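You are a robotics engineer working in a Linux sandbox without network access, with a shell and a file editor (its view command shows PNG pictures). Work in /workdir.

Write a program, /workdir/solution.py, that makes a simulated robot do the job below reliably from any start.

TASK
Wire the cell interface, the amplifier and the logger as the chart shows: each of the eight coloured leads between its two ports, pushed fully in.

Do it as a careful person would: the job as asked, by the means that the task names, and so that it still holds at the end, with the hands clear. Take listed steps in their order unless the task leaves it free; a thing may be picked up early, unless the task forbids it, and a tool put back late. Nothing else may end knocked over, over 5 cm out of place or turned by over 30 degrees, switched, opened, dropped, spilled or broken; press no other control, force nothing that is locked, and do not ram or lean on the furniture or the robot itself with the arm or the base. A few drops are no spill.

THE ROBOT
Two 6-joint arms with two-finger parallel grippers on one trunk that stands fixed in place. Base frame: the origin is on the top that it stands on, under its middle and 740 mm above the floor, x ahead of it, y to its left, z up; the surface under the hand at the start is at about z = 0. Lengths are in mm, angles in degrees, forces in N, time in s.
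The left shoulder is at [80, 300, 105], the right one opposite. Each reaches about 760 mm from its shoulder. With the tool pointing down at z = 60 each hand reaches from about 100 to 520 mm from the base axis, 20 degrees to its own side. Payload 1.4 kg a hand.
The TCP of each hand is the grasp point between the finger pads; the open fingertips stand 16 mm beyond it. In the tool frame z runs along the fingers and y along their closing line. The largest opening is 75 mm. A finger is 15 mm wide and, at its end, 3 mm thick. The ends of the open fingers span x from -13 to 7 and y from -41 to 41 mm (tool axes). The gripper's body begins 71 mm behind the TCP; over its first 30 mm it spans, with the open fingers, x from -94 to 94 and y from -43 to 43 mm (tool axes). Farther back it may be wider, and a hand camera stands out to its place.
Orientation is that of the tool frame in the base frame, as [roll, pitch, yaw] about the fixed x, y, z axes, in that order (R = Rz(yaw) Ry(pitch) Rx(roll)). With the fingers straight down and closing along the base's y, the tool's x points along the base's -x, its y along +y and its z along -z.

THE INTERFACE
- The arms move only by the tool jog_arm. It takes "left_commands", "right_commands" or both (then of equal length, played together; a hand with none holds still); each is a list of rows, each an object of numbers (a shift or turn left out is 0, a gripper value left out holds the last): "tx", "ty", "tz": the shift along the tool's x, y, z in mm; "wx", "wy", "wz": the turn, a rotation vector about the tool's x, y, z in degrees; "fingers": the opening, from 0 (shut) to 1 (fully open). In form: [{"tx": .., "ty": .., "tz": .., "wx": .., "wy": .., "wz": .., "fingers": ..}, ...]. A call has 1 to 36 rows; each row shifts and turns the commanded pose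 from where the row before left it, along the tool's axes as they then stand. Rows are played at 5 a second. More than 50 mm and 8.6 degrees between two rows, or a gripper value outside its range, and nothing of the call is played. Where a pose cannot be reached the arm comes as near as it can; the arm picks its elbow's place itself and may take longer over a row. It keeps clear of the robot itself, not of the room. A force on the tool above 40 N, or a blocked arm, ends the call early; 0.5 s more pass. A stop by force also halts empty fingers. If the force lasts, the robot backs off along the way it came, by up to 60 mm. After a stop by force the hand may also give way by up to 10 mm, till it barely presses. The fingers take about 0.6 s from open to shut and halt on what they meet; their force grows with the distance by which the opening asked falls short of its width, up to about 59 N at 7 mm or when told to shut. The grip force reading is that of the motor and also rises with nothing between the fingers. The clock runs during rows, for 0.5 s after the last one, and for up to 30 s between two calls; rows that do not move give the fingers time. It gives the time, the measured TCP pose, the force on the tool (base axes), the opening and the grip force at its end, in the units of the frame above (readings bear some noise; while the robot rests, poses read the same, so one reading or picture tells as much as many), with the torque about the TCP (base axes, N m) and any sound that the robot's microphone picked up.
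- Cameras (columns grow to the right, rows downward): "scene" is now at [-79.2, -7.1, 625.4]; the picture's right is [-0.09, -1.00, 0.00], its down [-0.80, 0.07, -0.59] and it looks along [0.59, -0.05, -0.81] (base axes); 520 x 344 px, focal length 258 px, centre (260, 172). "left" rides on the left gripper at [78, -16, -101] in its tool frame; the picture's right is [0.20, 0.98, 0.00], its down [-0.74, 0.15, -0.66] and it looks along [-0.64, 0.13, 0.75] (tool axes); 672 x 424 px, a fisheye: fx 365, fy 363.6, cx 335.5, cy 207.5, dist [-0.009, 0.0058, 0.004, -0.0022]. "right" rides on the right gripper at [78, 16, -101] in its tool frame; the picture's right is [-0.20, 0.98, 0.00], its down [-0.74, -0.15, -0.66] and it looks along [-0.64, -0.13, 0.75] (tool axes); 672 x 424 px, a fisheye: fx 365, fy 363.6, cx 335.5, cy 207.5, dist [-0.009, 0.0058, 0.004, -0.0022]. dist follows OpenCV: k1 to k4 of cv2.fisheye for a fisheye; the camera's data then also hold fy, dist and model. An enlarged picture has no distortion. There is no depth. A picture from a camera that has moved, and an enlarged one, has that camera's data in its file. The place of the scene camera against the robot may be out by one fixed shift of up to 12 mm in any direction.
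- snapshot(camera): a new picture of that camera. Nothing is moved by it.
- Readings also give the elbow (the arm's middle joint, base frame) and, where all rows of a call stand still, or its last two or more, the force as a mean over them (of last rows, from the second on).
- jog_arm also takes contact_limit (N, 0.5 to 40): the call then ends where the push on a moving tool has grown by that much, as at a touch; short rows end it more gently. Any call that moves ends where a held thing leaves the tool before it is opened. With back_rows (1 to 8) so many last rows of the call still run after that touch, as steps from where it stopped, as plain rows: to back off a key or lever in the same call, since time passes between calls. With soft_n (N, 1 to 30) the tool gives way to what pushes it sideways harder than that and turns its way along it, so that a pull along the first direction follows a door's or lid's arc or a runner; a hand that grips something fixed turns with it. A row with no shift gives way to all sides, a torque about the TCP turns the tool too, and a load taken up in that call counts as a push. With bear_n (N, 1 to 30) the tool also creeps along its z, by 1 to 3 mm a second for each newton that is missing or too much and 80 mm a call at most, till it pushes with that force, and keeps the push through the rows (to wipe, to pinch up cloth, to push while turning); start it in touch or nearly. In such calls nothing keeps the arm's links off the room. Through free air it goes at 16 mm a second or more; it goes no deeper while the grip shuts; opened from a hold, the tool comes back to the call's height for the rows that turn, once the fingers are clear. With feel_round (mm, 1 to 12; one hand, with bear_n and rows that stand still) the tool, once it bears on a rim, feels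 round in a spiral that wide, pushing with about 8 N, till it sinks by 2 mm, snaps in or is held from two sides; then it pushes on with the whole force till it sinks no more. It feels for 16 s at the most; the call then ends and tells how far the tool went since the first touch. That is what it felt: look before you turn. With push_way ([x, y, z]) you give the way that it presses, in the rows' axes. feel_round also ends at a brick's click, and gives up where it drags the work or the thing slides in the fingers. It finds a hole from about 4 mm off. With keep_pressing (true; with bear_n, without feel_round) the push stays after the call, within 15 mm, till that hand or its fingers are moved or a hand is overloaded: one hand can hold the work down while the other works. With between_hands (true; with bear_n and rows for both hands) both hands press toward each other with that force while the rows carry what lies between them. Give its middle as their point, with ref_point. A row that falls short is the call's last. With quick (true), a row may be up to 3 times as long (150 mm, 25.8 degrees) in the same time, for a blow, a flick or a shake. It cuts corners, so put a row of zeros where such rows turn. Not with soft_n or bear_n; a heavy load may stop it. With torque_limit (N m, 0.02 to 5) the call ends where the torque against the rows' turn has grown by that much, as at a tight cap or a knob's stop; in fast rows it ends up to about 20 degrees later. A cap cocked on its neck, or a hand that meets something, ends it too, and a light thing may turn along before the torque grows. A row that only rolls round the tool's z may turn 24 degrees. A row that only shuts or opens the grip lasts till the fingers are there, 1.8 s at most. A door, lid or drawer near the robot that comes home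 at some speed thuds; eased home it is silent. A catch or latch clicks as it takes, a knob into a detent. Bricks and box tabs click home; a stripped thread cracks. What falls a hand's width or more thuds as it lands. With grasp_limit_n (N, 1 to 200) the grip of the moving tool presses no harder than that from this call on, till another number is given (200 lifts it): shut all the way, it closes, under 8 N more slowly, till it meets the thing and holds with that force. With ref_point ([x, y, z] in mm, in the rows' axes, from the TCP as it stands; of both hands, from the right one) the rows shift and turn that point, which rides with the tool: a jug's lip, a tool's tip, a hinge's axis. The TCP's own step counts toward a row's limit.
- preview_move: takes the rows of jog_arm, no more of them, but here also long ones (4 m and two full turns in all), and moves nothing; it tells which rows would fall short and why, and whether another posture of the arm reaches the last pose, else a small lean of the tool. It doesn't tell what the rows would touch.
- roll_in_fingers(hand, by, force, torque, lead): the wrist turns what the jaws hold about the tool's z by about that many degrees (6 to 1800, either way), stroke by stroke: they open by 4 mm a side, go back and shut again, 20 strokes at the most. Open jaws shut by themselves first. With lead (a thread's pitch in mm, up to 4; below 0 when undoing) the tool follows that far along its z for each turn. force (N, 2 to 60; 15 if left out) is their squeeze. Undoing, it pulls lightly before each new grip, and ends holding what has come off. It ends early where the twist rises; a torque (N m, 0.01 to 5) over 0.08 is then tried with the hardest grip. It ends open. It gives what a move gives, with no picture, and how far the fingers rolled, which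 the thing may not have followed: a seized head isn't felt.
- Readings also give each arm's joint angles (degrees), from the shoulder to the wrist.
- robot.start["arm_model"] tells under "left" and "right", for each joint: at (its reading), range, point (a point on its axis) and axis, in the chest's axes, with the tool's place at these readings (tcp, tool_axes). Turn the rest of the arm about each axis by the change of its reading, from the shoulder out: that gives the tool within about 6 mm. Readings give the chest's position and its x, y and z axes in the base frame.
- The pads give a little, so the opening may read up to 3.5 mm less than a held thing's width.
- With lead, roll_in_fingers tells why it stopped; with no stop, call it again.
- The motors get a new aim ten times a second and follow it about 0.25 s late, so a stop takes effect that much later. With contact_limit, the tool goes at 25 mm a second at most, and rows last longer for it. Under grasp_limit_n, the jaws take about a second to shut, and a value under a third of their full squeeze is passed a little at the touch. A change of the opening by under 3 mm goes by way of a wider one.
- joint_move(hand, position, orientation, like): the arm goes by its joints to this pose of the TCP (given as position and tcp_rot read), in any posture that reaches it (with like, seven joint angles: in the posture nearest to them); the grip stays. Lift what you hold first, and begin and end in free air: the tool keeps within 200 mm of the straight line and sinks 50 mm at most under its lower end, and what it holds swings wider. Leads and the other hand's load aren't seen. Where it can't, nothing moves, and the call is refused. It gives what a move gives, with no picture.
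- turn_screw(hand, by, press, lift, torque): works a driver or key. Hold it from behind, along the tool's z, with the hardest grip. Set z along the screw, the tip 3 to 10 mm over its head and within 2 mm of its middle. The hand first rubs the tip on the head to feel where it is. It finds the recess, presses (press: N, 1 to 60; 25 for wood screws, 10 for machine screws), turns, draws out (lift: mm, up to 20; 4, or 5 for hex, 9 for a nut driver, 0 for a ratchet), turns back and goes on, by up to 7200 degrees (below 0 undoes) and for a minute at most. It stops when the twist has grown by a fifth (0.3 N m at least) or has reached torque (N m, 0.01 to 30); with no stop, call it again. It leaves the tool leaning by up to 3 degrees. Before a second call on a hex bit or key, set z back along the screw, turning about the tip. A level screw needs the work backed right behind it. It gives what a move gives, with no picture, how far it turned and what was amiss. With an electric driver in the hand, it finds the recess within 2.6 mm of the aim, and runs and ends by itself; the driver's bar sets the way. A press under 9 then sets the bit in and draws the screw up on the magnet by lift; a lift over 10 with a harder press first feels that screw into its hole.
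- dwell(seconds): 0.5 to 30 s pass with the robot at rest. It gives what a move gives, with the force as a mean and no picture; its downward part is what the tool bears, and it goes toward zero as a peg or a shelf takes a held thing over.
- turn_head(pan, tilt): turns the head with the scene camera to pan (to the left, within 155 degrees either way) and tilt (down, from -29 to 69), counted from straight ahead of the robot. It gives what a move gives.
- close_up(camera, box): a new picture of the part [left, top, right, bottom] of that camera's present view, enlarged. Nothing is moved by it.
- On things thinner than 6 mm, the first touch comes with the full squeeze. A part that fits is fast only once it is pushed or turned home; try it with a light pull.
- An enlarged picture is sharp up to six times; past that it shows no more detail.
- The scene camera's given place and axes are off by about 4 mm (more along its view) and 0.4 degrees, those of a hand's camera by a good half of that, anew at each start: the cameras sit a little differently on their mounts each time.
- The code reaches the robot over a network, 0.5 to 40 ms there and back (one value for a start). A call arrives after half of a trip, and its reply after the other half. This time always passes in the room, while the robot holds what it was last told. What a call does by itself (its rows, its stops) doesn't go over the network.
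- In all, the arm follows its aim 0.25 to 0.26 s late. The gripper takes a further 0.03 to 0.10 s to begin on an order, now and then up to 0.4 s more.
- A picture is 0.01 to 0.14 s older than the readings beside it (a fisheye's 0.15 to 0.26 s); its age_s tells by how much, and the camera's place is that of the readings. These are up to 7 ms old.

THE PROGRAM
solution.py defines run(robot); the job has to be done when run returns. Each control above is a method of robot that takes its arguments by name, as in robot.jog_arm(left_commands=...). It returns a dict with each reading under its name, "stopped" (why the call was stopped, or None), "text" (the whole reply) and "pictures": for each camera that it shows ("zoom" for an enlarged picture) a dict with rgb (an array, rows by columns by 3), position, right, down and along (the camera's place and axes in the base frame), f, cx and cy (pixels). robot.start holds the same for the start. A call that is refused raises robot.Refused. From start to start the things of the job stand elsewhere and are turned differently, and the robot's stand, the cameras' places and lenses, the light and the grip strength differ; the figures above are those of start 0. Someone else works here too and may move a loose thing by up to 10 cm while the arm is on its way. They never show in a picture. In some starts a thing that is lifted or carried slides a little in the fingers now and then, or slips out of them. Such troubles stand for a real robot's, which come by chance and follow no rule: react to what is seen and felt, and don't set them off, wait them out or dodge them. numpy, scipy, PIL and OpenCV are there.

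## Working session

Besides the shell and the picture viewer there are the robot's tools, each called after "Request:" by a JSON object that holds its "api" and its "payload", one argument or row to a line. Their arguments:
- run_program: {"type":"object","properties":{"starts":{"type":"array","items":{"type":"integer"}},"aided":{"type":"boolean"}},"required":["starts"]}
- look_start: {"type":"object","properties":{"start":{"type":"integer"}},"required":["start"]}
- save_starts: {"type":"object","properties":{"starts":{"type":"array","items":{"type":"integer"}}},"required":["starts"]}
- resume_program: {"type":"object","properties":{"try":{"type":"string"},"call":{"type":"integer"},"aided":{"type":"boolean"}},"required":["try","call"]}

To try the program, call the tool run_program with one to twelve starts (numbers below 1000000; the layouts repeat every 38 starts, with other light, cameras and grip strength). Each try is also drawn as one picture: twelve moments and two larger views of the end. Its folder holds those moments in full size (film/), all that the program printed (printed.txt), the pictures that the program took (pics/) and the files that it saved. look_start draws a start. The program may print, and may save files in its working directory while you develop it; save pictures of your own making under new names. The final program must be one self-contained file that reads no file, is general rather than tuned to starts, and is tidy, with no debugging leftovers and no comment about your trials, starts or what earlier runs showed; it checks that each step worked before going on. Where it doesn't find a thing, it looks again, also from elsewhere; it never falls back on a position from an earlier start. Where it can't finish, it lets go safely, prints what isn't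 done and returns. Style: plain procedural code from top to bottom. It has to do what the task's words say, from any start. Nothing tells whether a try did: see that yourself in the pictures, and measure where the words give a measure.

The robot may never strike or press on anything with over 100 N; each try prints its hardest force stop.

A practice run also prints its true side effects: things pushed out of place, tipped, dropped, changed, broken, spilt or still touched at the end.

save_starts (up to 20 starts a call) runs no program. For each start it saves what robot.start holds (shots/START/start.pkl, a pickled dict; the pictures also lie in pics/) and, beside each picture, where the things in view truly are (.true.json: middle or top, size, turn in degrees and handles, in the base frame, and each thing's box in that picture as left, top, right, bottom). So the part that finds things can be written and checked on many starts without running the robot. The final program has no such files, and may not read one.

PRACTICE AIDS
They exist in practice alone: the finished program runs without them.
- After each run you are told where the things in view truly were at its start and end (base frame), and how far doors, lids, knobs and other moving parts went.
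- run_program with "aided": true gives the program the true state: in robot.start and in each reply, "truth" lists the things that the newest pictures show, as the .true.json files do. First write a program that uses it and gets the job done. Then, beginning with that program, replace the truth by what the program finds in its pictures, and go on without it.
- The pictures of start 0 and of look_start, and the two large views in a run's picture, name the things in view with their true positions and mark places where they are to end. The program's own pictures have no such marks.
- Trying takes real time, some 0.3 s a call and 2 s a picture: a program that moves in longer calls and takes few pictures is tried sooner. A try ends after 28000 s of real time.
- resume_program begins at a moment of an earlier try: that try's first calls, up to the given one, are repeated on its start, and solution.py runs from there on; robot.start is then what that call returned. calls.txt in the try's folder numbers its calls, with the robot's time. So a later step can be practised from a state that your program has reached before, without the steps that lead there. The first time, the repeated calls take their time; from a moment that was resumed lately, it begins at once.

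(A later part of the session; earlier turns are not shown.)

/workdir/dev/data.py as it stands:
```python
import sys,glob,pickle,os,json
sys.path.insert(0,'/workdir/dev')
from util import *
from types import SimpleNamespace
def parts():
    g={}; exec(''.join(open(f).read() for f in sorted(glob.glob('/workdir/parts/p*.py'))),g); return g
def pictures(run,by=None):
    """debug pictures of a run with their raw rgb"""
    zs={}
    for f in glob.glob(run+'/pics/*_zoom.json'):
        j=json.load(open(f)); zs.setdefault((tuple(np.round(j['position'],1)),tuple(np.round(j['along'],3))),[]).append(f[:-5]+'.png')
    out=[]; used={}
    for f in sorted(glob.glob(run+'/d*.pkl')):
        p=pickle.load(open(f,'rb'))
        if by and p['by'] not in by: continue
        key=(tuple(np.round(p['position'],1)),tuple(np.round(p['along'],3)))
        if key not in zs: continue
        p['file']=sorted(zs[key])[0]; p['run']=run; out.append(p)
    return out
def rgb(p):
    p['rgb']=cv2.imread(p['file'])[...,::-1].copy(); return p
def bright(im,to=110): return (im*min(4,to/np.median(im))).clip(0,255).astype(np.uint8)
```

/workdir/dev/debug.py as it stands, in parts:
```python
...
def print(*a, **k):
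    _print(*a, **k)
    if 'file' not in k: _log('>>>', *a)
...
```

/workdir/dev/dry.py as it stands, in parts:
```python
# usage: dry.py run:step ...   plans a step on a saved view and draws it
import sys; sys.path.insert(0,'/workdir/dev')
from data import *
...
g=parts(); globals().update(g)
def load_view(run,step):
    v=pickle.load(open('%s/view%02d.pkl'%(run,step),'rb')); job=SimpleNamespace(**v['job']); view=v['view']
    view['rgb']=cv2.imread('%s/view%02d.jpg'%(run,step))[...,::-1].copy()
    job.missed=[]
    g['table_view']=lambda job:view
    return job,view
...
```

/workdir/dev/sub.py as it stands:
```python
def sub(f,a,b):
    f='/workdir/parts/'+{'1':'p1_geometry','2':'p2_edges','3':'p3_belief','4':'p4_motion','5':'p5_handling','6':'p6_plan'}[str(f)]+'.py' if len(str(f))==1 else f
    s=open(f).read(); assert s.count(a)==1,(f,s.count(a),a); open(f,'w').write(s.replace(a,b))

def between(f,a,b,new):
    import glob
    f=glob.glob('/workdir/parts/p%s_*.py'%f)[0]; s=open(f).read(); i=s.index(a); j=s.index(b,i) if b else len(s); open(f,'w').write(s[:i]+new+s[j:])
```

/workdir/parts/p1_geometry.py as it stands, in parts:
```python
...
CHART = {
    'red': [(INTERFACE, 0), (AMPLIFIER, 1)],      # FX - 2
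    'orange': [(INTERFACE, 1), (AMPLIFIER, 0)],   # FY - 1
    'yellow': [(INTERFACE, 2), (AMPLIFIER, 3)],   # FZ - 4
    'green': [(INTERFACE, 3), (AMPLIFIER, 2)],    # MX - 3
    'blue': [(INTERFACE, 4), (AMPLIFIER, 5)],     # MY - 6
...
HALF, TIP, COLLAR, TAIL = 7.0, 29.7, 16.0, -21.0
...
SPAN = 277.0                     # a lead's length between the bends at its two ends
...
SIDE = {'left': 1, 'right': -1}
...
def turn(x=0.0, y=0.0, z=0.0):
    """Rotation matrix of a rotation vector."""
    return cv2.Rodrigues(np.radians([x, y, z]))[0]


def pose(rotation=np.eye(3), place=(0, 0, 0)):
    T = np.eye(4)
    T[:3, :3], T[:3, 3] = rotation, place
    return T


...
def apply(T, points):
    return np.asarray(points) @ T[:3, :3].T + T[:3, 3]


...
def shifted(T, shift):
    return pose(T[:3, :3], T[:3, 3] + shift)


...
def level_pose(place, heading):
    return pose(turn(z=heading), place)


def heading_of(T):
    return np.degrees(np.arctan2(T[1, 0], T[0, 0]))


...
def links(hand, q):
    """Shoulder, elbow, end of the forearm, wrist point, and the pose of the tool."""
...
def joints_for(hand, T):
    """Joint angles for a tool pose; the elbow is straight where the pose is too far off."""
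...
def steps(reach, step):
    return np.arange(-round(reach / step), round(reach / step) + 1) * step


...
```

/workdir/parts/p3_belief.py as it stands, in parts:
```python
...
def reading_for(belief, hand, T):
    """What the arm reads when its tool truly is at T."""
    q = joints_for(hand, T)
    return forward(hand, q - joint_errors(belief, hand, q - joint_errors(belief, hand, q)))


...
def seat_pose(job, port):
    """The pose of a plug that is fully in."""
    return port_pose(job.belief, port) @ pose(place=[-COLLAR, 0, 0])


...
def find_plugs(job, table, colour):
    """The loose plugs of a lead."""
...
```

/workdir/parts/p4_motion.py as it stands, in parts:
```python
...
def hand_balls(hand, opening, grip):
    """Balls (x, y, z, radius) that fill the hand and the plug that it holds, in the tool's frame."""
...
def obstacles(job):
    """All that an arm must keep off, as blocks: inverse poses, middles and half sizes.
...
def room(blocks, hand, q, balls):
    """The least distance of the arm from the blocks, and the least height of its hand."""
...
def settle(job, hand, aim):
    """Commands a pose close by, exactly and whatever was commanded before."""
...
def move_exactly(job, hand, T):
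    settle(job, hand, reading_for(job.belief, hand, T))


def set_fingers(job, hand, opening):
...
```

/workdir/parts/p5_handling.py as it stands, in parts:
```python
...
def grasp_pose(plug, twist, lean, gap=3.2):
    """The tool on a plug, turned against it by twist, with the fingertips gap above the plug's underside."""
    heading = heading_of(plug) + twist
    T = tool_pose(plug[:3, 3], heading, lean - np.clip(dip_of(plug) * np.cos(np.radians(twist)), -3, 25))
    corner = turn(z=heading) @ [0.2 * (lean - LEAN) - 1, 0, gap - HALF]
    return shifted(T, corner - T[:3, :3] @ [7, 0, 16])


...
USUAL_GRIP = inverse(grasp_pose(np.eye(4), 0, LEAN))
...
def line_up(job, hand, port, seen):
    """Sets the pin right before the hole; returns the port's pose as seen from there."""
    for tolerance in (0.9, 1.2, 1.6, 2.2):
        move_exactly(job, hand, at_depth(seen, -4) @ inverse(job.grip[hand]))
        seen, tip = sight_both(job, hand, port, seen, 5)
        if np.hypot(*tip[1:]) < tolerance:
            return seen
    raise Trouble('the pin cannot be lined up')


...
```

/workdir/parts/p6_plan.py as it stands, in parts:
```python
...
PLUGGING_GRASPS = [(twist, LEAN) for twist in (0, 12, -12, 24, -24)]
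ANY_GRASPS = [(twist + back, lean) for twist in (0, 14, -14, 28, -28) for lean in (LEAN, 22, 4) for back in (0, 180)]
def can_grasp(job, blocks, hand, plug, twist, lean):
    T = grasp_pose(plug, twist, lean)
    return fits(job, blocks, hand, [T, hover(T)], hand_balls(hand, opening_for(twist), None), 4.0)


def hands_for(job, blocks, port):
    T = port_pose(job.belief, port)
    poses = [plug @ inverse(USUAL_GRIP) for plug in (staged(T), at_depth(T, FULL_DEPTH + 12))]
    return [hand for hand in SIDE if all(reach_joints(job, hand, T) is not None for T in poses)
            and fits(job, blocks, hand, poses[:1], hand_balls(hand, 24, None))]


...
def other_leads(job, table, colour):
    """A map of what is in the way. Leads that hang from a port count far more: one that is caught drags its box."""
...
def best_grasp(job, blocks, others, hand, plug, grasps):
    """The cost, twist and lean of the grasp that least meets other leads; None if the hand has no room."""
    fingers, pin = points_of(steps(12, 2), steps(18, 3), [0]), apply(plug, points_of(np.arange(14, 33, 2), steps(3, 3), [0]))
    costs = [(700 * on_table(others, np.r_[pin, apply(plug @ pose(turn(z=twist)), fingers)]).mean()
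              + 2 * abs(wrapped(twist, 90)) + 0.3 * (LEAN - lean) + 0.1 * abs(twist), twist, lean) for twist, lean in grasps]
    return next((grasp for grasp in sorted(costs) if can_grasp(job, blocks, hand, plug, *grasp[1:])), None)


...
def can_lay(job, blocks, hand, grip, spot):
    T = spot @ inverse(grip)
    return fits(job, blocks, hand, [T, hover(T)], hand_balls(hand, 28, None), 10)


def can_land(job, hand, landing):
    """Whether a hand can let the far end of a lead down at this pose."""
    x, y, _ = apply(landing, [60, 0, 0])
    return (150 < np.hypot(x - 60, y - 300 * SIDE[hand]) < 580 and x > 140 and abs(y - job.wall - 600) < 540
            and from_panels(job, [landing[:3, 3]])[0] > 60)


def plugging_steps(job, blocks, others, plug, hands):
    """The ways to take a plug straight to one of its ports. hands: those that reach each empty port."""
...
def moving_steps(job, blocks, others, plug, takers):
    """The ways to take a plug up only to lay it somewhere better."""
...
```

Request:
{"api": "run_program", "payload": {
  "starts": [0,10]
}}

```text
start 0: the program ran to its end; ended at 184 s after 161 calls; force stops 0; side effects: none; picture: runs/021_start0/film.png
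truly, at the start (base frame, mm): yellow lead middle [206.0, 156.0, 3.0]; yellow plug middle [223.0, 339.0, 7.0], turned -78.0 degrees; yellow plug middle [185.0, -25.0, 7.0], turned -112.0 degrees; purple lead middle [151.0, 73.0, 3.0]; purple plug middle [172.0, 256.0, 7.0], turned 147.0 degrees; purple plug middle [141.0, -110.0, 7.0], turned -177.0 degrees; white lead middle [290.0, 229.0, 3.0]; white plug middle [293.0, 412.0, 7.0], turned -70.0 degrees; white plug middle [286.0, 47.0, 7.0], turned -106.0 degrees; red lead middle [341.0, 196.0, 3.0]; red plug middle [351.0, 378.0, 7.0], turned -76.0 degrees; red plug middle [329.0, 14.0, 7.0], turned -113.0 degrees; green lead middle [174.0, -290.0, 3.0]; green plug middle [184.0, -107.0, 7.0], turned -72.0 degrees; green plug middle [163.0, -471.0, 7.0], turned -109.0 degrees; black lead middle [306.0, -171.0, 6.0]
truly, at the end (base frame, mm): yellow lead middle [206.0, 156.0, 3.0]; yellow plug middle [223.0, 339.0, 7.0], turned -79.0 degrees; yellow plug middle [185.0, -25.0, 7.0], turned -115.0 degrees; purple lead middle [151.0, 73.0, 3.0]; purple plug middle [172.0, 256.0, 7.0], turned 147.0 degrees; purple plug middle [141.0, -110.0, 7.0], turned -177.0 degrees; white lead middle [288.0, 229.0, 3.0]; white plug middle [293.0, 412.0, 7.0], turned -70.0 degrees; white plug middle [288.0, 46.0, 7.0], turned -101.0 degrees; red lead middle [309.0, 106.0, 27.0]; red plug middle [399.0, -19.0, 42.0], turned 90.0 degrees; red plug middle [366.0, 234.0, 42.0], turned 77.0 degrees; green lead middle [174.0, -290.0, 3.0]; green plug middle [184.0, -107.0, 7.0], turned -72.0 degrees; green plug middle [163.0, -471.0, 7.0], turned -109.0 degrees; black lead middle [306.0, -171.0, 6.0]
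stopped: enough
not done, or not seen to be fully in: orange, yellow, green, blue, purple, white, black

start 10: the program ran to its end; ended at 192 s after 157 calls; force stops 0; side effects: none; picture: runs/021_start10/film.png
truly, at the start (base frame, mm): yellow lead middle [142.0, 107.0, 3.0]; yellow plug middle [172.0, 287.0, 7.0], turned -85.0 degrees; yellow plug middle [110.0, -73.0, 7.0], turned -121.0 degrees; purple lead middle [207.0, 121.0, 3.0]; purple plug middle [212.0, 304.0, 7.0], turned -78.0 degrees; purple plug middle [200.0, -61.0, 7.0], turned -113.0 degrees; white lead middle [248.0, 80.0, 3.0]; white plug middle [246.0, 262.0, 7.0], turned -68.0 degrees; white plug middle [249.0, -103.0, 7.0], turned -105.0 degrees; red lead middle [314.0, 128.0, 3.0]; red plug middle [342.0, 309.0, 7.0], turned -82.0 degrees; red plug middle [285.0, -52.0, 7.0], turned -119.0 degrees; green lead middle [157.0, -289.0, 3.0]; green plug middle [161.0, -106.0, 7.0], turned -70.0 degrees; green plug middle [152.0, -471.0, 7.0], turned -107.0 degrees; black lead middle [211.0, -373.0, 3.0]
truly, at the end (base frame, mm): yellow lead middle [142.0, 107.0, 3.0]; yellow plug middle [172.0, 287.0, 7.0], turned -85.0 degrees; yellow plug middle [110.0, -73.0, 7.0], turned -121.0 degrees; purple lead middle [207.0, 121.0, 3.0]; purple plug middle [212.0, 304.0, 7.0], turned -78.0 degrees; purple plug middle [200.0, -61.0, 7.0], turned -132.0 degrees; white lead middle [248.0, 80.0, 3.0]; white plug middle [246.0, 262.0, 7.0], turned -68.0 degrees; white plug middle [249.0, -103.0, 7.0], turned -105.0 degrees; red lead middle [314.0, 128.0, 3.0]; red plug middle [342.0, 309.0, 7.0], turned -82.0 degrees; red plug middle [285.0, -52.0, 7.0], turned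 -119.0 degrees; green lead middle [157.0, -289.0, 3.0]; green plug middle [161.0, -106.0, 7.0], turned -70.0 degrees; green plug middle [152.0, -471.0, 7.0], turned -107.0 degrees; black lead middle [211.0, -373.0, 3.0]
stopped: enough
not done, or not seen to be fully in: red, yellow, green, blue, purple, white, black
```

```bash
cd /workdir && grep -hE 'MOVE asked|tip|  left' runs/021_start0/log.txt runs/021_start10/log.txt | sed -e 's/rot.*//' -e 's/^\[[0-9]* t[0-9]*\]//' | awk '/MOVE/{printf "\n%s", $0; next}{printf " %s", $0}' | sed -e 's/  */ /g' | cut -c1-230; grep -B1 -A2 joint_move runs/021_start0/calls.txt | head -12 | cut -c1-200
```

```text
 tip [-19.6 -0.9 12.8] 
 MOVE asked [ 14.5 2.7 -13.9] left [0.8 0. 0. ] dt 1.10 tip [-8.9 -1. 2.9] left [ 0.8 -0.1 0.2] tip [-5.8 -1. -0.2] left [ 0.8 -0.1 0.2] tip [-4.9 -0.7 -0.1] left [ 0.8 -0.1 0.3]
 MOVE asked [0.5 1.4 0.5] left [0.6 0.1 0.3] dt 0.70 tip [-5.9 0.4 -1.8] left [0.5 0.1 0.3] tip [-4.5 0.5 -1.9] left [0.5 0.1 0.2] tip [-4.4 0.5 -1.8] left [0.4 0.1 0.2]
 MOVE asked [-0.8 -0.4 0.6] left [ 0. -0. 0.5] dt 0.80 tip [-4.2 1.6 -1.2] left [ 0.5 -0.4 -0.1] tip [-5.7 1.6 0.5] left [ 0.5 -0.4 -0. ] tip [-5. 1.7 0.7] left [ 0.5 -0.4 -0. ]
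 MOVE asked [ 0.9 -1.7 -0.1] left [ 0.1 -0.8 0.1] dt 0.70 tip [-4.3 -0.4 0.4] left [-0.2 -0.3 -0.4] tip [-4.5 -0.5 0.1] left [-0.2 -0.3 -0.4] tip [-4.5 -0.6 0.1] left [-0.2 -0.3 -0.4] tip [7.3 0.4 0.3] tip [-18.2 0.7 13.9] 
 MOVE asked [ 13.8 -0.8 -13.9] left [ 0. -0.6 -0.1] dt 1.20 tip [-7.5 0.6 1.8] left [ 0. -0.5 -0.2] tip [-4.9 0.5 -0.2] left [ 0. -0.5 -0.2] tip [-4.7 0.5 -0.2] left [ 0. -0.5 -0.2]
 MOVE asked [-0.2 -0.4 -0.2] left [-0.1 -0.5 -0.3] dt 0.70 tip [-4.8 0.6 -0.3] left [-0.1 -0.6 -0.2] tip [-4.8 0.7 -0.3] left [-0.1 -0.6 -0.2] tip [-4.8 0.7 -0.4] left [-0.1 -0.6 -0.2]
 MOVE asked [-0.1 -0.6 0.1] left [-0.1 -0.6 0.1] dt 0.70 tip [-4.8 0.8 -0.4] left [-0.1 -0.6 0.1] tip [-4.6 0.8 -0.4] left [-0.1 -0.7 0.1] tip [-4.7 0.9 -0.4] left [-0.1 -0.7 0.1]
 MOVE asked [-0.2 -0.9 0.1] left [-0.2 -0.9 0.1] dt 0.80 tip [-4.7 0.9 -0.4] left [-0.2 -0.9 0.1] tip [-4.7 0.9 -0.4] left [-0.2 -0.9 0.2] tip [-4.7 1. -0.5] left [-0.2 -0.9 0.2] tip [6.7 0. 0.2] tip [-15.6 -1.3 0.1] 
 MOVE asked [10.2 0.9 -1.1] left [ 0.9 -0.2 0.7] dt 1.20 tip [-9.9 1. -1.3] left [ 0.8 -0.5 0.2] tip [-8. 1.2 -0.8] left [ 0.8 -0.5 0.2] tip [-8.2 1.1 -1. ] left [ 0.8 -0.5 0.2]
 MOVE asked [ 2.7 -1.4 0.3] left [ 0.5 -0.7 1.4] dt 0.70 tip [-6. 0.7 -2.1] left [ 0.5 -0.7 1.4] tip [-6. 0.6 -2. ] left [ 0.5 -0.6 1.4] tip [-6. 0.6 -2. ] left [ 0.5 -0.6 1.4]
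 MOVE asked [ 0.5 -0.4 1.6] left [ 0.4 -0.4 -0.3] dt 0.80 tip [-6.9 0.3 -1.4] left [ 0.3 -0.4 -0.4] tip [-7.6 0.7 2.1] left [ 0.3 -0.4 -0.4] tip [-6.1 0.5 2.3] left [ 0.3 -0.5 -0.4]
 MOVE asked [ 1.3 -0.9 -0.8] left [-0.2 0.2 -0.5] dt 0.70 tip [-4.9 -0.1 1.1] left [-0.3 0.2 -0.5] tip [-4.6 -0.2 0.9] left [-0.3 0.1 -0.5] tip [-4.6 -0.1 0.9] left [-0.4 0.1 -0.5] tip [6.6 0.1 0.3] tip [-14.4 2.6 12.8] 
 MOVE asked [ 9.7 -2.5 -12.7] left [ 0.2 -0.2 -0.8] dt 1.20 tip [-9.2 -1. 1.8] left [ 0.3 -0.1 -1. ] tip [-6.6 -0.9 1.1] left [ 0.3 -0.1 -0.9] tip [-6.4 -0.9 1. ] left [ 0.3 -0.1 -0.9]
 MOVE asked [ 1.9 0.9 -1.2] left [0.4 0. 0.3] dt 0.70 tip [-6. 0.1 -1. ] left [0.4 0. 0.3] tip [-5.9 0. -1. ] left [ 0.4 -0.1 0.4] tip [-8.1 0. -1. ] left [ 0.4 -0.1 0.4]
 MOVE asked [ 2.6 0.1 -0.1] left [1. 0. 1.] dt 0.80 tip [-3.5 1. -2.1] left [0.9 0. 0.9] tip [-3.5 0.9 -2. ] left [0.9 0. 0.9] tip [-3.5 0.9 -1.9] left [0.9 0. 0.9]
 MOVE asked [-1.4 -1. 2. ] left [-0.5 0. -0.6] dt 0.70 tip [-7.4 -0.8 0.7] left [ 0.3 0.6 -0.8] tip [-4.6 -0.6 0.5] left [ 0.3 0.6 -0.7] tip [-4.8 -0.4 0.6] left [ 0.4 0.6 -0.7] tip [4.4 0.5 0.5] 
46 65.3 s jog_arm
47 66.0 s joint_move
48 67.3 s jog_arm
49 68.6 s jog_arm
--
55 87.9 s close_up
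56 88.9 s joint_move
57 89.0 s close_up
58 90.3 s dwell
--
62 93.0 s dwell
63 93.7 s joint_move
```

```bash
cd /workdir && cat > tmp/e3.py <<'EOF'
import sys; sys.path.insert(0,'/workdir/dev')
from sub import *
sub(4,'''    settle(job, hand, reading_for(job.belief, hand, T))
''','''    settle(job, hand, reading_for(job.belief, hand, T))
    job.reply = job.robot.dwell(seconds=0.7)   # the pictures lag behind the readings
''')
sub(5,'for tolerance in (0.9, 1.2, 1.6, 2.2):','for tolerance in (1.2, 1.6, 2.2, 3.5):')
EOF
python tmp/e3.py; for r in runs/020_*; do echo $r $(grep -c 'PRESS 8 3' $r/log.txt) $(grep -c 'PRESS -10' $r/log.txt) $(grep -c FEEL $r/log.txt) $(grep -E 'PRESS 11 [0-9]+ SNAP' $r/log.txt | awk '{printf "%s ", $5}'); done
cat > dev/w1.py <<'EOF'
import sys; sys.path.insert(0,'/workdir/dev')
from dry import *
run,step=sys.argv[1].split(':'); colour=sys.argv[2]
job,view=load_view('runs/'+run,int(step)); table=g['survey'](job); blocks=obstacles(job)
hands={port: hands_for(job, blocks, port) for ports in CHART.values() for port in ports if port not in job.seated}
print({p:hands.get(p) for p in CHART[colour]}, 'wall',job.wall, [seat_pose(job,p)[:2,3].round() for p in CHART[colour]])
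others=other_leads(job,table,colour)
for plug in find_plugs(job,table,colour):
    print(plug.pose[:2,3].round(),round(heading_of(plug.pose)),'%.2f'%plug.score)
    for hand in SIDE:
        print('  ',hand,best_grasp(job,blocks,others,hand,plug.pose,PLUGGING_GRASPS),best_grasp(job,blocks,others,hand,plug.pose,ANY_GRASPS))
    takers={h for p in CHART[colour] for h in hands.get(p,())}
    for s in list(plugging_steps(job,blocks,others,plug,hands))+list(moving_steps(job,blocks,others,plug,takers)):
        print('     ',s.hand,s.port,'%.0f'%s.cost,s.goal[:2,3].round(),round(heading_of(s.goal)))
EOF
python dev/w1.py 020_start6:18 white; python dev/w1.py 020_start0:14 white;  python dev/w1.py 020_start3:9 white; python dev/w1.py 020_start19:2 red
```

```text
runs/020_start0 12 1 1 13 16 13 16 10 13 16 13 16 13 16 13
runs/020_start10 16 0 0 10 13 13 13 13 10 10 19 16 10 16 13 19 13 16 13
runs/020_start12 16 1 1 13 16 13 16 13 19 13 13 13 13 19 16 13 10 13
runs/020_start15 16 1 1 13 13 10 13 13 13 10 13 16 13 13 13 13 13 16 13
runs/020_start19 6 0 0 13 13 13 10 13 16
runs/020_start3 12 1 1 13 13 10 10 13 13 10 13 13 16 10 13
runs/020_start36 15 3 3 13 13 13 13 19 13 10 10 13 13 10 13 13 13
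runs/020_start6 14 1 1 13 10 13 10 13 13 13 13 13 16 13 13 10 13
{(1, 6): ['right'], (2, 0): ['right']} wall -696.0 [array([ 395., -230.]), array([ 395., -323.])]
[282. 306.] 84 1.76
   left (np.float32(0.0), 0, 42) (np.float32(0.0), 0, 42)
   right None None
{(1, 6): ['right'], (2, 0): ['right']} wall -635.0 [array([ 393., -173.]), array([ 392., -265.])]
[281.  58.] -84 1.89
   left (np.float32(2869.234), 0, 42) (np.float32(2869.234), 0, 42)
   right None (np.float32(2887.234), 180, 42)
[283. 414.] 84 1.71
   left (np.float32(0.0), 0, 42) (np.float32(0.0), 0, 42)
   right None None
{(1, 6): ['left', 'right'], (2, 0): ['right']} wall -528.0 [array([383., -84.]), array([ 380., -178.])]
[303. 490.] 84 1.67
   left (np.float32(0.0), 0, 42) (np.float32(0.0), 0, 42)
   right None None
      left (1, 6) 53 [351. -84.] -1
      left None 242 [190.  50.] -90
{(0, 0): ['left'], (1, 1): ['left', 'right']} wall -615.0 [array([388., 240.]), array([391., -14.])]
[336. 272.] 96 2.03
   left (np.float32(25.2), -12, 42) (np.float32(6.0), 0, 22)
   right None None
      left (0, 0) 31 [357. 240.] 0
      left (1, 1) 53 [359. -14.] 1
      left None 224 [230. 100.] -90
[378. -81.] -84 2.00
   left None None
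   right None None
```

```bash
cd /workdir && cat > dev/w2.py <<'EOF'
import sys; sys.path.insert(0,'/workdir/dev')
from dry import *
run,step=sys.argv[1].split(':')
job,view=load_view('runs/'+run,int(step)); blocks=obstacles(job)
far_end=pose(turn(z=180), [-SPAN - 50, 0, 0])
print(' '*18,' '.join('%5d'%y for y in steps(500,50)))
for h in (90,-90,45,-45,135,-135):
  for x in (150,190,230,270):
    row=[]
    for y in steps(500,50):
        P=level_pose([x,y,HALF],h); s=''
        doubts=[P@pose(turn(z=off), [ahead, 0.8 * off, 0]) for off, ahead in ((-30, 0), (30, 0), (0, 30))]
        for hand in SIDE:
            ok=all(any(can_grasp(job, blocks, hand, T, *grasp) for grasp in PLUGGING_GRASPS) for T in doubts)
            s+=hand[0].upper() if ok else hand[0] if any(can_grasp(job, blocks, hand, P, *grasp) for grasp in PLUGGING_GRASPS) else '.'
        s+='y' if can_lay(job,blocks,'left',USUAL_GRIP,P) else '.'
        s+='f' if can_land(job,'left',P@far_end) else '.'
        row.append(s)
    print('heading %4d x %3d'%(h,x),' '.join('%5s'%s for s in row))
EOF
python dev/w2.py 020_start6:18
```

```text
                    -500  -450  -400  -350  -300  -250  -200  -150  -100   -50     0    50   100   150   200   250   300   350   400   450   500
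heading   90 x 150  ....  ....  ....  ....  ....  ....  .r..  .R..  .R..  .R..  .R..  .R..  .R..  .R.f  .R.f  ...f  ...f  ...f  l..f  L..f  L.yf
heading   90 x 190  ....  ....  ....  ....  ....  .r..  .R..  .R..  .R..  .R..  .R..  .R..  .R..  .R.f  .R.f  .R.f  .r.f  l.yf  L.yf  L.yf  L.yf
heading   90 x 230  ....  ....  ....  .r..  .r..  .R..  .R..  .R..  .R..  .R..  .R..  .R..  .R..  .R.f  .R.f  .R.f  lr.f  l.yf  L.yf  L.yf  L.yf
heading   90 x 270  ....  ....  ....  .r..  .r..  .R..  .R..  .R..  .R..  .R..  .R..  .R..  .R..  .R.f  .R.f  lR.f  l..f  L.yf  L.yf  L.yf  L.yf
heading  -90 x 150  .R.f  .R.f  .r.f  ...f  ...f  ...f  L.y.  L.y.  L.y.  L.y.  L.y.  L.yf  L...  L...  l...  ....  ....  ....  ....  ....  ....
heading  -90 x 190  .R.f  .R.f  .R.f  .r.f  l.yf  L.yf  L.yf  L.y.  L.y.  L.y.  L.yf  L.yf  L.y.  L.y.  L.y.  l.y.  ....  ....  ....  ....  ....
heading  -90 x 230  .R.f  .R.f  .R.f  .r.f  lryf  L.yf  L.yf  L.yf  L.yf  L.yf  L.yf  L.yf  L.y.  L.y.  L.y.  L.y.  l...  ....  ....  ....  ....
heading  -90 x 270  .R.f  .R.f  .R.f  .R.f  .r.f  Lryf  L.yf  L.yf  L.yf  L.yf  L.yf  L.yf  L.y.  L.y.  L.y.  L.y.  l...  l...  ....  ....  ....
heading   45 x 150  .r..  .r..  ....  ....  ....  ....  ....  .R..  .R..  .R..  .R..  .r..  .r..  lr..  lr..  ....  ....  ....  ....  l...  L.y.
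heading   45 x 190  .r..  .r..  .r..  .r..  ....  ....  .R..  .R..  .R..  lR..  lR..  lR..  lR..  lR..  lR..  lR..  .r..  ....  L...  L...  L.y.
heading   45 x 230  .r..  .r..  .R..  .R..  .R..  .r..  .R..  .R..  .R..  lR..  lR..  lR..  lR..  lRy.  LRy.  LRy.  Lry.  L.y.  L.y.  L.y.  L.y.
heading   45 x 270  .r..  .R..  .R..  .R..  .R..  .R..  .R..  .R..  lR..  lR..  lR..  lR..  lRy.  LRy.  LRy.  LRy.  L.y.  L.y.  L.y.  L.y.  L.y.
heading  -45 x 150  .R..  .r..  ....  ....  ....  ....  l...  l...  l...  l...  L...  L.y.  L.y.  L...  ....  ....  ....  ....  l...  l...  l...
heading  -45 x 190  .R..  .R..  .R..  ....  l...  Lr..  Lry.  Lry.  Lry.  Lry.  Lry.  Lry.  L.y.  L...  L...  ....  ....  l...  l...  l...  l...
heading  -45 x 230  .R..  .R..  .R..  .R..  lR..  LRy.  Lry.  Lry.  Lry.  Lry.  Lry.  Lry.  L.y.  L...  L...  l...  L.y.  L.y.  L.y.  l.y.  l...
heading  -45 x 270  .R..  .R..  .R..  .R..  .R..  LRy.  LRy.  LRy.  Lry.  Lry.  Lry.  Lry.  L.y.  L.y.  L.y.  L.y.  L.y.  L.y.  L.y.  L.y.  l.y.
heading  135 x 150  ....  ....  ....  ....  ....  ....  .r..  .r..  .R..  .R..  .R..  .R..  .R..  .R..  .R..  ....  ....  ....  l...  l.y.  L.y.
heading  135 x 190  ....  ....  ....  ....  ....  ....  .r..  .r..  .R..  .R..  .R..  .R..  .R..  .R..  .R..  .R..  ....  ....  l...  l...  L.y.
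heading  135 x 230  ....  ....  ....  ....  ....  ....  .r..  .r..  .r..  .R..  .R..  .R..  .R..  .R..  .R..  .r..  ....  ....  l...  l...  l.y.
heading  135 x 270  ....  ....  ....  ....  ....  ....  .r..  .r..  .r..  .r..  .r..  .r..  .R..  .r..  .r..  .r..  ....  ....  l...  l...  l.y.
heading -135 x 150  .R..  .r..  .r..  ....  ....  ....  L.y.  L.y.  L.y.  L.y.  L.y.  L.yf  L.yf  l.yf  l...  ....  ....  ....  ....  ....  ....
heading -135 x 190  .R..  .r..  .r..  ....  ....  L...  L.y.  L.y.  L.y.  L.y.  L.y.  L.yf  L.yf  l..f  l...  ....  ....  ....  ....  ....  ....
heading -135 x 230  .r..  .r..  .r..  ....  ....  l...  L.y.  L.y.  L.y.  L.y.  L.y.  L.yf  l.yf  l..f  l...  ....  ....  ....  ....  ....  ....
heading -135 x 270  .r..  .r..  .r..  ....  ....  l...  l...  l...  l...  l...  l...  l..f  l..f  l..f  l...  ....  ....  ....  ....  ....  ....
```

```bash
cd /workdir && grep -h TEXT runs/020_start36/log.txt | head -3 | cut -c1-330; grep -h TEXT runs/01[5-8]*/log.txt | grep -c body; grep -A4 '> s18' runs/020_start36/log.txt | cut -c1-200; cat > dev/w3.py <<'EOF'
import sys; sys.path.insert(0,'/workdir/dev')
from dry import *
job,view=load_view('runs/020_start36',18); blocks=obstacles(job)
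P=level_pose([62,159,7],-153); hand='left'
for z in (0,22,50,70):
  T=shifted(grasp_pose(P,0,42),[0,0,z]); q=joints_for(hand,T); pts,_=links(hand,q); balls=hand_balls(hand,25,None)
  print(z,q.round(),pts.round().tolist(),np.round(room(blocks,hand,q,balls),1))
  C=apply(T,balls[:,:3])
  for name,a,b in (('column',np.array([60,300,0.]),np.array([60,300,105.])),('upper',pts[0],pts[1])):
    t=np.clip((C-a)@(b-a)/((b-a)@(b-a)),0,1); d=np.linalg.norm(C-a-t[:,None]*(b-a),axis=1)-balls[:,3]
    print('   ',name,d.min().round(),balls[d.argmin()], C[d.argmin()].round())
EOF
python dev/w3.py
```

```text
[617 t864] TEXT ["left hand out of reach, approached as far as the arm can: row 28 (row 28: the arm would meet the robot's body; short by 3.0 mm and 1.0 degrees)"]
[619 t873] TEXT ["left hand out of reach, approached as far as the arm can: row 6 (row 6: the arm would meet the robot's body; short by 6.0 mm and 0.0 degrees)"]
[635 t893] TEXT ["left hand out of reach, approached as far as the arm can: row 6 (row 6: the arm would meet the robot's body; short by 7.0 mm and 0.0 degrees)"]
4
[632 t884]    -> s18 purple [ 62. 159.] -153 left grasp 0 42 cost 185 port (1, 4)  cpu 0.5
[634 t893]   lying off [ 4.8  1.6  1.6  1.6 -4.1  0.8] score 0.54
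[635 t893] TEXT ["left hand out of reach, approached as far as the arm can: row 6 (row 6: the arm would meet the robot's body; short by 7.0 mm and 0.0 degrees)"]
[636 t897]   shut 24.6 off [-28.8   1.5 -31.1] z 8.6
[636 t897] >>> purple lead: the left arm cannot get there: it found no way there; nothing moved
0 [-53. -25. 152.  63.  41. 104.] [[72.0, 284.0, 105.0], [4.0, 373.0, 344.0], [145.0, 188.0, 246.0], [138.0, 198.0, 173.0]] [14.7  4. ]
    column 83.0 [  1. -37. -77.   7.] [ 98. 219.  76.]
    upper 64.0 [-21.25 -37.   -95.     7.  ] [ 94. 217. 105.]
22 [-53. -27. 148.  69.  41. 104.] [[72.0, 284.0, 105.0], [-2.0, 381.0, 339.0], [145.0, 188.0, 268.0], [138.0, 198.0, 195.0]] [18.9 26. ]
    column 83.0 [  1. -37. -77.   7.] [ 98. 219.  98.]
    upper 63.0 [  1. -37. -95.   7.] [108. 224. 112.]
50 [-53. -29. 142.  76.  41. 104.] [[72.0, 284.0, 105.0], [-6.0, 387.0, 335.0], [145.0, 188.0, 296.0], [138.0, 198.0, 223.0]] [18.9 54. ]
    column 85.0 [  1. -37. -77.   7.] [ 98. 219. 126.]
    upper 66.0 [  1. -37. -77.   7.] [ 98. 219. 126.]
70 [-53. -30. 138.  81.  41. 104.] [[72.0, 284.0, 105.0], [-7.0, 389.0, 334.0], [145.0, 188.0, 316.0], [138.0, 198.0, 243.0]] [22.8 74. ]
    column 92.0 [  1. -37. -77.   7.] [ 98. 219. 146.]
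    upper 74.0 [  1. -37. -77.   7.] [ 98. 219. 146.]
```

```bash
cd /workdir && grep -H -B3 'TEXT.*body' runs/01[5-8]*/log.txt | grep -E 'TEXT|->' | cut -c1-220; cat > dev/w4.py <<'EOF'
import sys,re,glob; sys.path.insert(0,'/workdir/dev')
from dry import *
out=[]
for f in glob.glob('runs/0[12][0-9]_*/log.txt'):
    L=open(f).read().split('== step')
    for b in L:
        m=re.search(r'-> s(\d+) (\w+) \[ *([-\d.]+) +([-\d.]+)\] (-?\d+) (left|right) grasp (-?\d+) (\d+)',b)
        if not m or 'shut' not in b: continue
        P=level_pose([float(m[3]),float(m[4]),7],float(m[5])); hand=m[6]
        T=grasp_pose(P,float(m[7]),float(m[8])); q=joints_for(hand,T); pts,_=links(hand,q); balls=hand_balls(hand,25,None); C=apply(T,balls[:,:3]); ds=[]
        for a,c in ((np.array([60,300*SIDE[hand],0.]),np.array([60,300*SIDE[hand],105.])),(pts[0],pts[1]),(np.zeros(3),np.array([0,0,600.]))):
            t=np.clip((C-a)@(c-a)/((c-a)@(c-a)),0,1); ds.append((np.linalg.norm(C-a-t[:,None]*(c-a),axis=1)-balls[:,3]).min())
        out.append((np.round(ds),'body' in b,f[5:-8],m[1],hand,m[3],m[4],m[5],m[7],m[8]))
for k in range(3):
    for o in [o for o in sorted(out,key=lambda o:o[0][k]) if not (o[2]=='020_start36' and int(o[3])>17)][:7]: print(*o)
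    print()
EOF
python dev/w4.py
```

```text
runs/018_start0/log.txt-[49 t63] TEXT ['left hand out of reach, approached as far as the arm can: row 22 (row 22: the arm would meet the other arm; short by 17.0 mm and 6.0 degrees)']
runs/018_start0/log.txt-[50 t68] TEXT ['left hand out of reach, approached as far as the arm can: row 3 (row 3: the arm is stretched; short by 11.0 mm and 3.0 degrees)']
runs/018_start0/log.txt:[51 t69] TEXT ["left hand out of reach, approached as far as the arm can: row 10 (row 10: the arm would meet the robot's body; short by 22.0 mm and 4.0 degrees)"]
runs/018_start0/log.txt-[53 t74] TEXT ['left hand out of reach, approached as far as the arm can: row 9 (row 9: joint 1 at its end (1 is at the shoulder); short by 20.0 mm and 3.0 degrees)']
runs/018_start0/log.txt:[54 t77] TEXT ["left hand out of reach, approached as far as the arm can: row 14 (row 14: the arm would meet the robot's body; short by 13.0 mm and 2.0 degrees)"]
runs/018_start0/log.txt:[55 t80] TEXT ["left hand out of reach, approached as far as the arm can: row 1 (row 1: the arm would meet the robot's body; short by 11.0 mm and 0.0 degrees)"]
runs/018_start0/log.txt:[56 t81] TEXT ["left hand out of reach, approached as far as the arm can: row 1 (row 1: the arm would meet the robot's body; short by 5.0 mm and 0.0 degrees)"]
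[ 70.  51. 276.] False 017_start12 4 left 174. 357. 102 -12 42
[ 79.  61. 324.] False 018_start6 3 right 168. -409. -96 0 42
[ 80.  83. 186.] False 020_start6 8 right 177. -142. 87 0 42
[ 81.  63. 217.] False 018_start15 8 right 166. -190. 99 0 42
[ 83.  66. 203.] False 017_start15 3 right 162. -176. 87 12 42
[ 84.  65. 132.] True 020_start36 17 left 62. 158. -153 0 42
[ 84.  65. 177.] False 020_start6 14 left 192. 264. 78 -24 42

[ 70.  51. 276.] False 017_start12 4 left 174. 357. 102 -12 42
[ 79.  61. 324.] False 018_start6 3 right 168. -409. -96 0 42
[ 81.  63. 217.] False 018_start15 8 right 166. -190. 99 0 42
[ 84.  65. 132.] True 020_start36 17 left 62. 158. -153 0 42
[ 84.  65. 177.] False 020_start6 14 left 192. 264. 78 -24 42
[ 83.  66. 203.] False 017_start15 3 right 162. -176. 87 12 42
[ 88.  70. 354.] False 018_start12 16 left 150. 435. 108 0 42

[272. 251.  60.] False 020_start6 16 left 56. -100. -102 -24 42
[96. 95. 61.] False 020_start3 22 left 56. 83. 108 180 42
[222. 211.  77.] False 018_start10 17 left 112. -66. -99 0 42
[222. 211.  78.] False 020_start10 17 left 113. -66. -99 0 42
[309. 272.  93.] False 020_start15 14 left 118. -156. -93 0 42
[260. 247. 102.] False 020_start0 14 left 138. -102. -93 0 42
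[350. 281. 103.] False 018_start15 15 right 118. 198. 90 0 42
```

```bash
cd /workdir && sed -i 's/job.missed=\[\]/job.missed=[]; job.failed=[]/' dev/dry.py && python dev/dry.py 020_start36:16 020_start36:17 020_start6:12 020_start6:13 020_start0:9 020_start0:10
```

```text
020_start36:16 purple [169. 508.] 81 left (0, 42) cost 3257 (0, 5) (array([285., 516.]), 70) cpu 1.5 1.6
   rows 58 cpu 0.3 z 94 207 290 334 418 418 417 349 327 280 208 113
020_start36:17 purple [ 62. 159.] -153 left (0, 42) cost 1 (1, 4) False cpu 1.5 0.6
   rows 35 cpu 0.3 z 72 100 121 175 201 200 154
020_start6:12 purple [245. 334.] 78 left (0, 42) cost 2911 (0, 5) (array([ 200., -159.]), -91) cpu 1.0 4.0
   rows 67 cpu 0.4 z 74 97 191 249 286 314 417 422 417 358 327 290 211 94
020_start6:13 purple [ 244. -242.] -84 right (24, 42) cost 522 (1, 4) False cpu 1.3 2.4
   rows 21 cpu 0.2 z 72 83 145 178 71
020_start0:9 yellow [214. 338.] 84 left (0, 42) cost 3009 (0, 2) (array([204., 367.]), 84) cpu 1.5 5.7
   rows 80 cpu 0.4 z 73 91 173 238 280 314 417 421 417 417 414 367 343 305 249 159
020_start0:10 red [ 240. -152.] -36 left (0, 42) cost 3153 (0, 0) (array([198., -31.]), -77) cpu 1.3 4.8
   rows 59 cpu 0.3 z 93 202 274 294 397 417 399 345 333 291 218 130
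```

View /workdir/tmp/a.jpg

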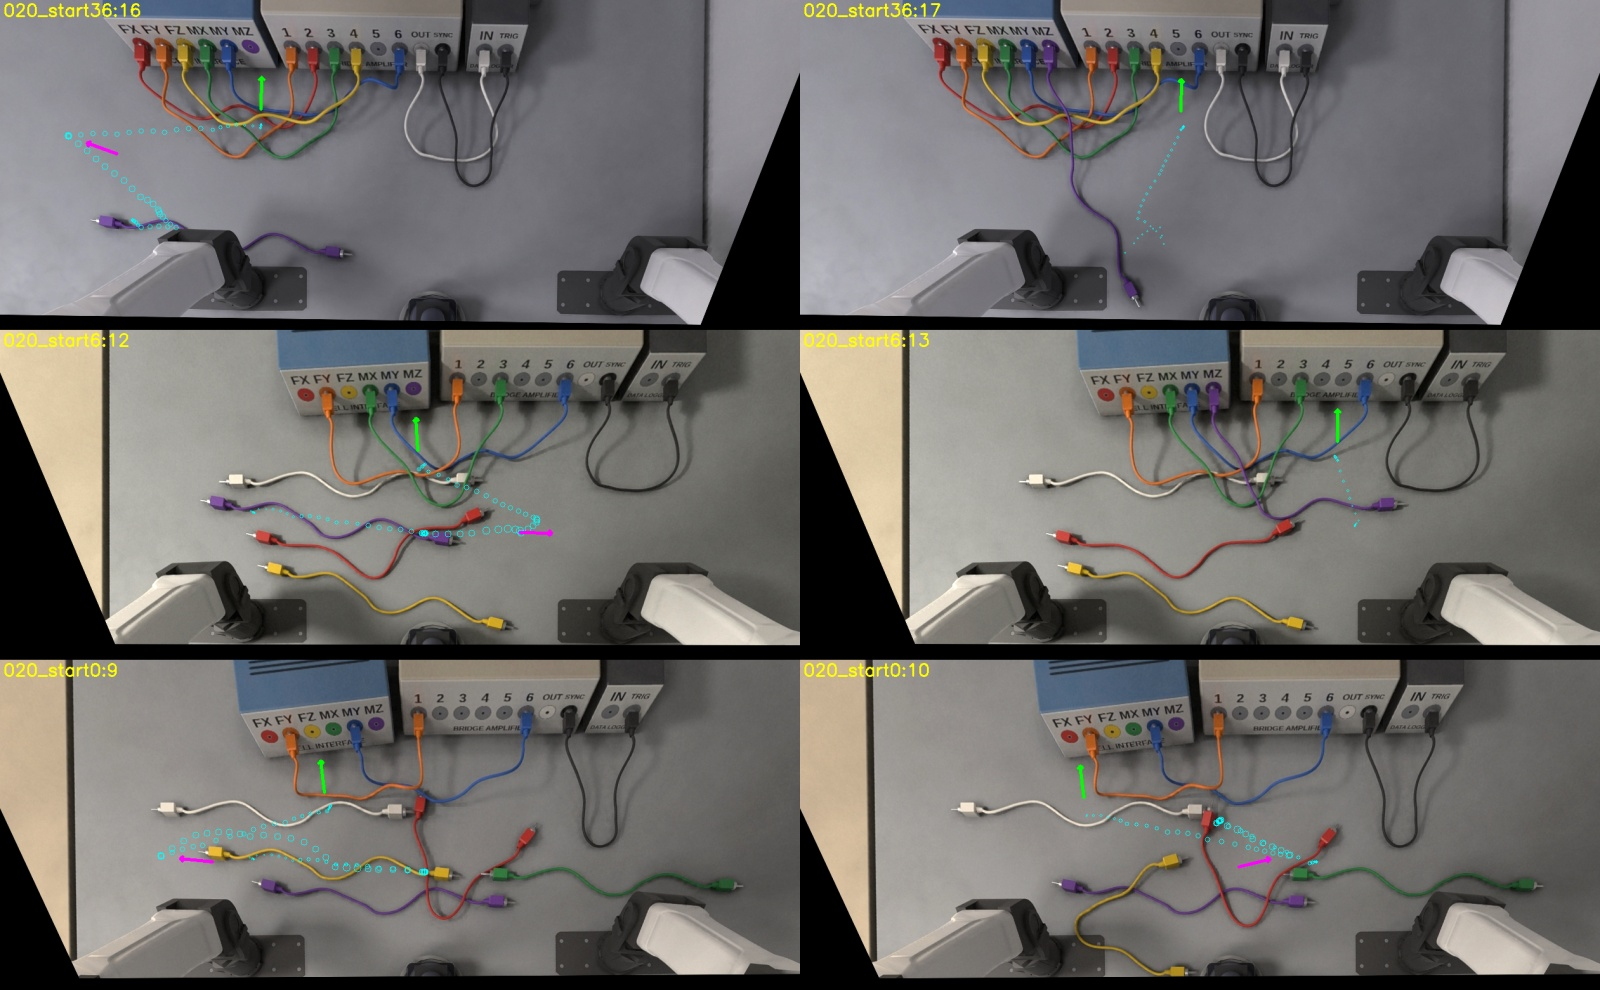

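```bash
cd /workdir && sed -n '303,326p' runs/020_start0/calls.txt | tr '\n' ';'; ls runs/020_start0/pics | wc -l; ls runs/020_start0/pics | sed -n '300,310p'; ls runs/020_start0/film
```

```text
303 438.3 s jog_arm;304 439.0 s joint_move;305 440.3 s jog_arm;306 441.6 s jog_arm;307 443.1 s jog_arm;308 451.2 s jog_arm;309 459.1 s jog_arm;310 461.4 s jog_arm;311 462.6 s jog_arm;312 462.6 s close_up;313 463.8 s joint_move;314 463.8 s close_up;315 464.9 s joint_move;316 464.9 s close_up;317 466.0 s joint_move;318 466.0 s close_up;319 467.1 s joint_move;320 467.1 s close_up;321 472.5 s jog_arm;322 473.8 s jog_arm;323 475.4 s jog_arm;324 476.7 s jog_arm;325 478.2 s jog_arm;326 482.9 s jog_arm;642
369_zoom.png
370_zoom.json
370_zoom.png
371_zoom.json
371_zoom.png
372_zoom.json
372_zoom.png
373_zoom.json
373_zoom.png
375_zoom.json
375_zoom.png
00_0s.png
01_52s.png
02_107s.png
03_168s.png
04_242s.png
05_338s.png
06_512s.png
07_586s.png
08_686s.png
09_809s.png
10_828s.png
11_843s.png
```

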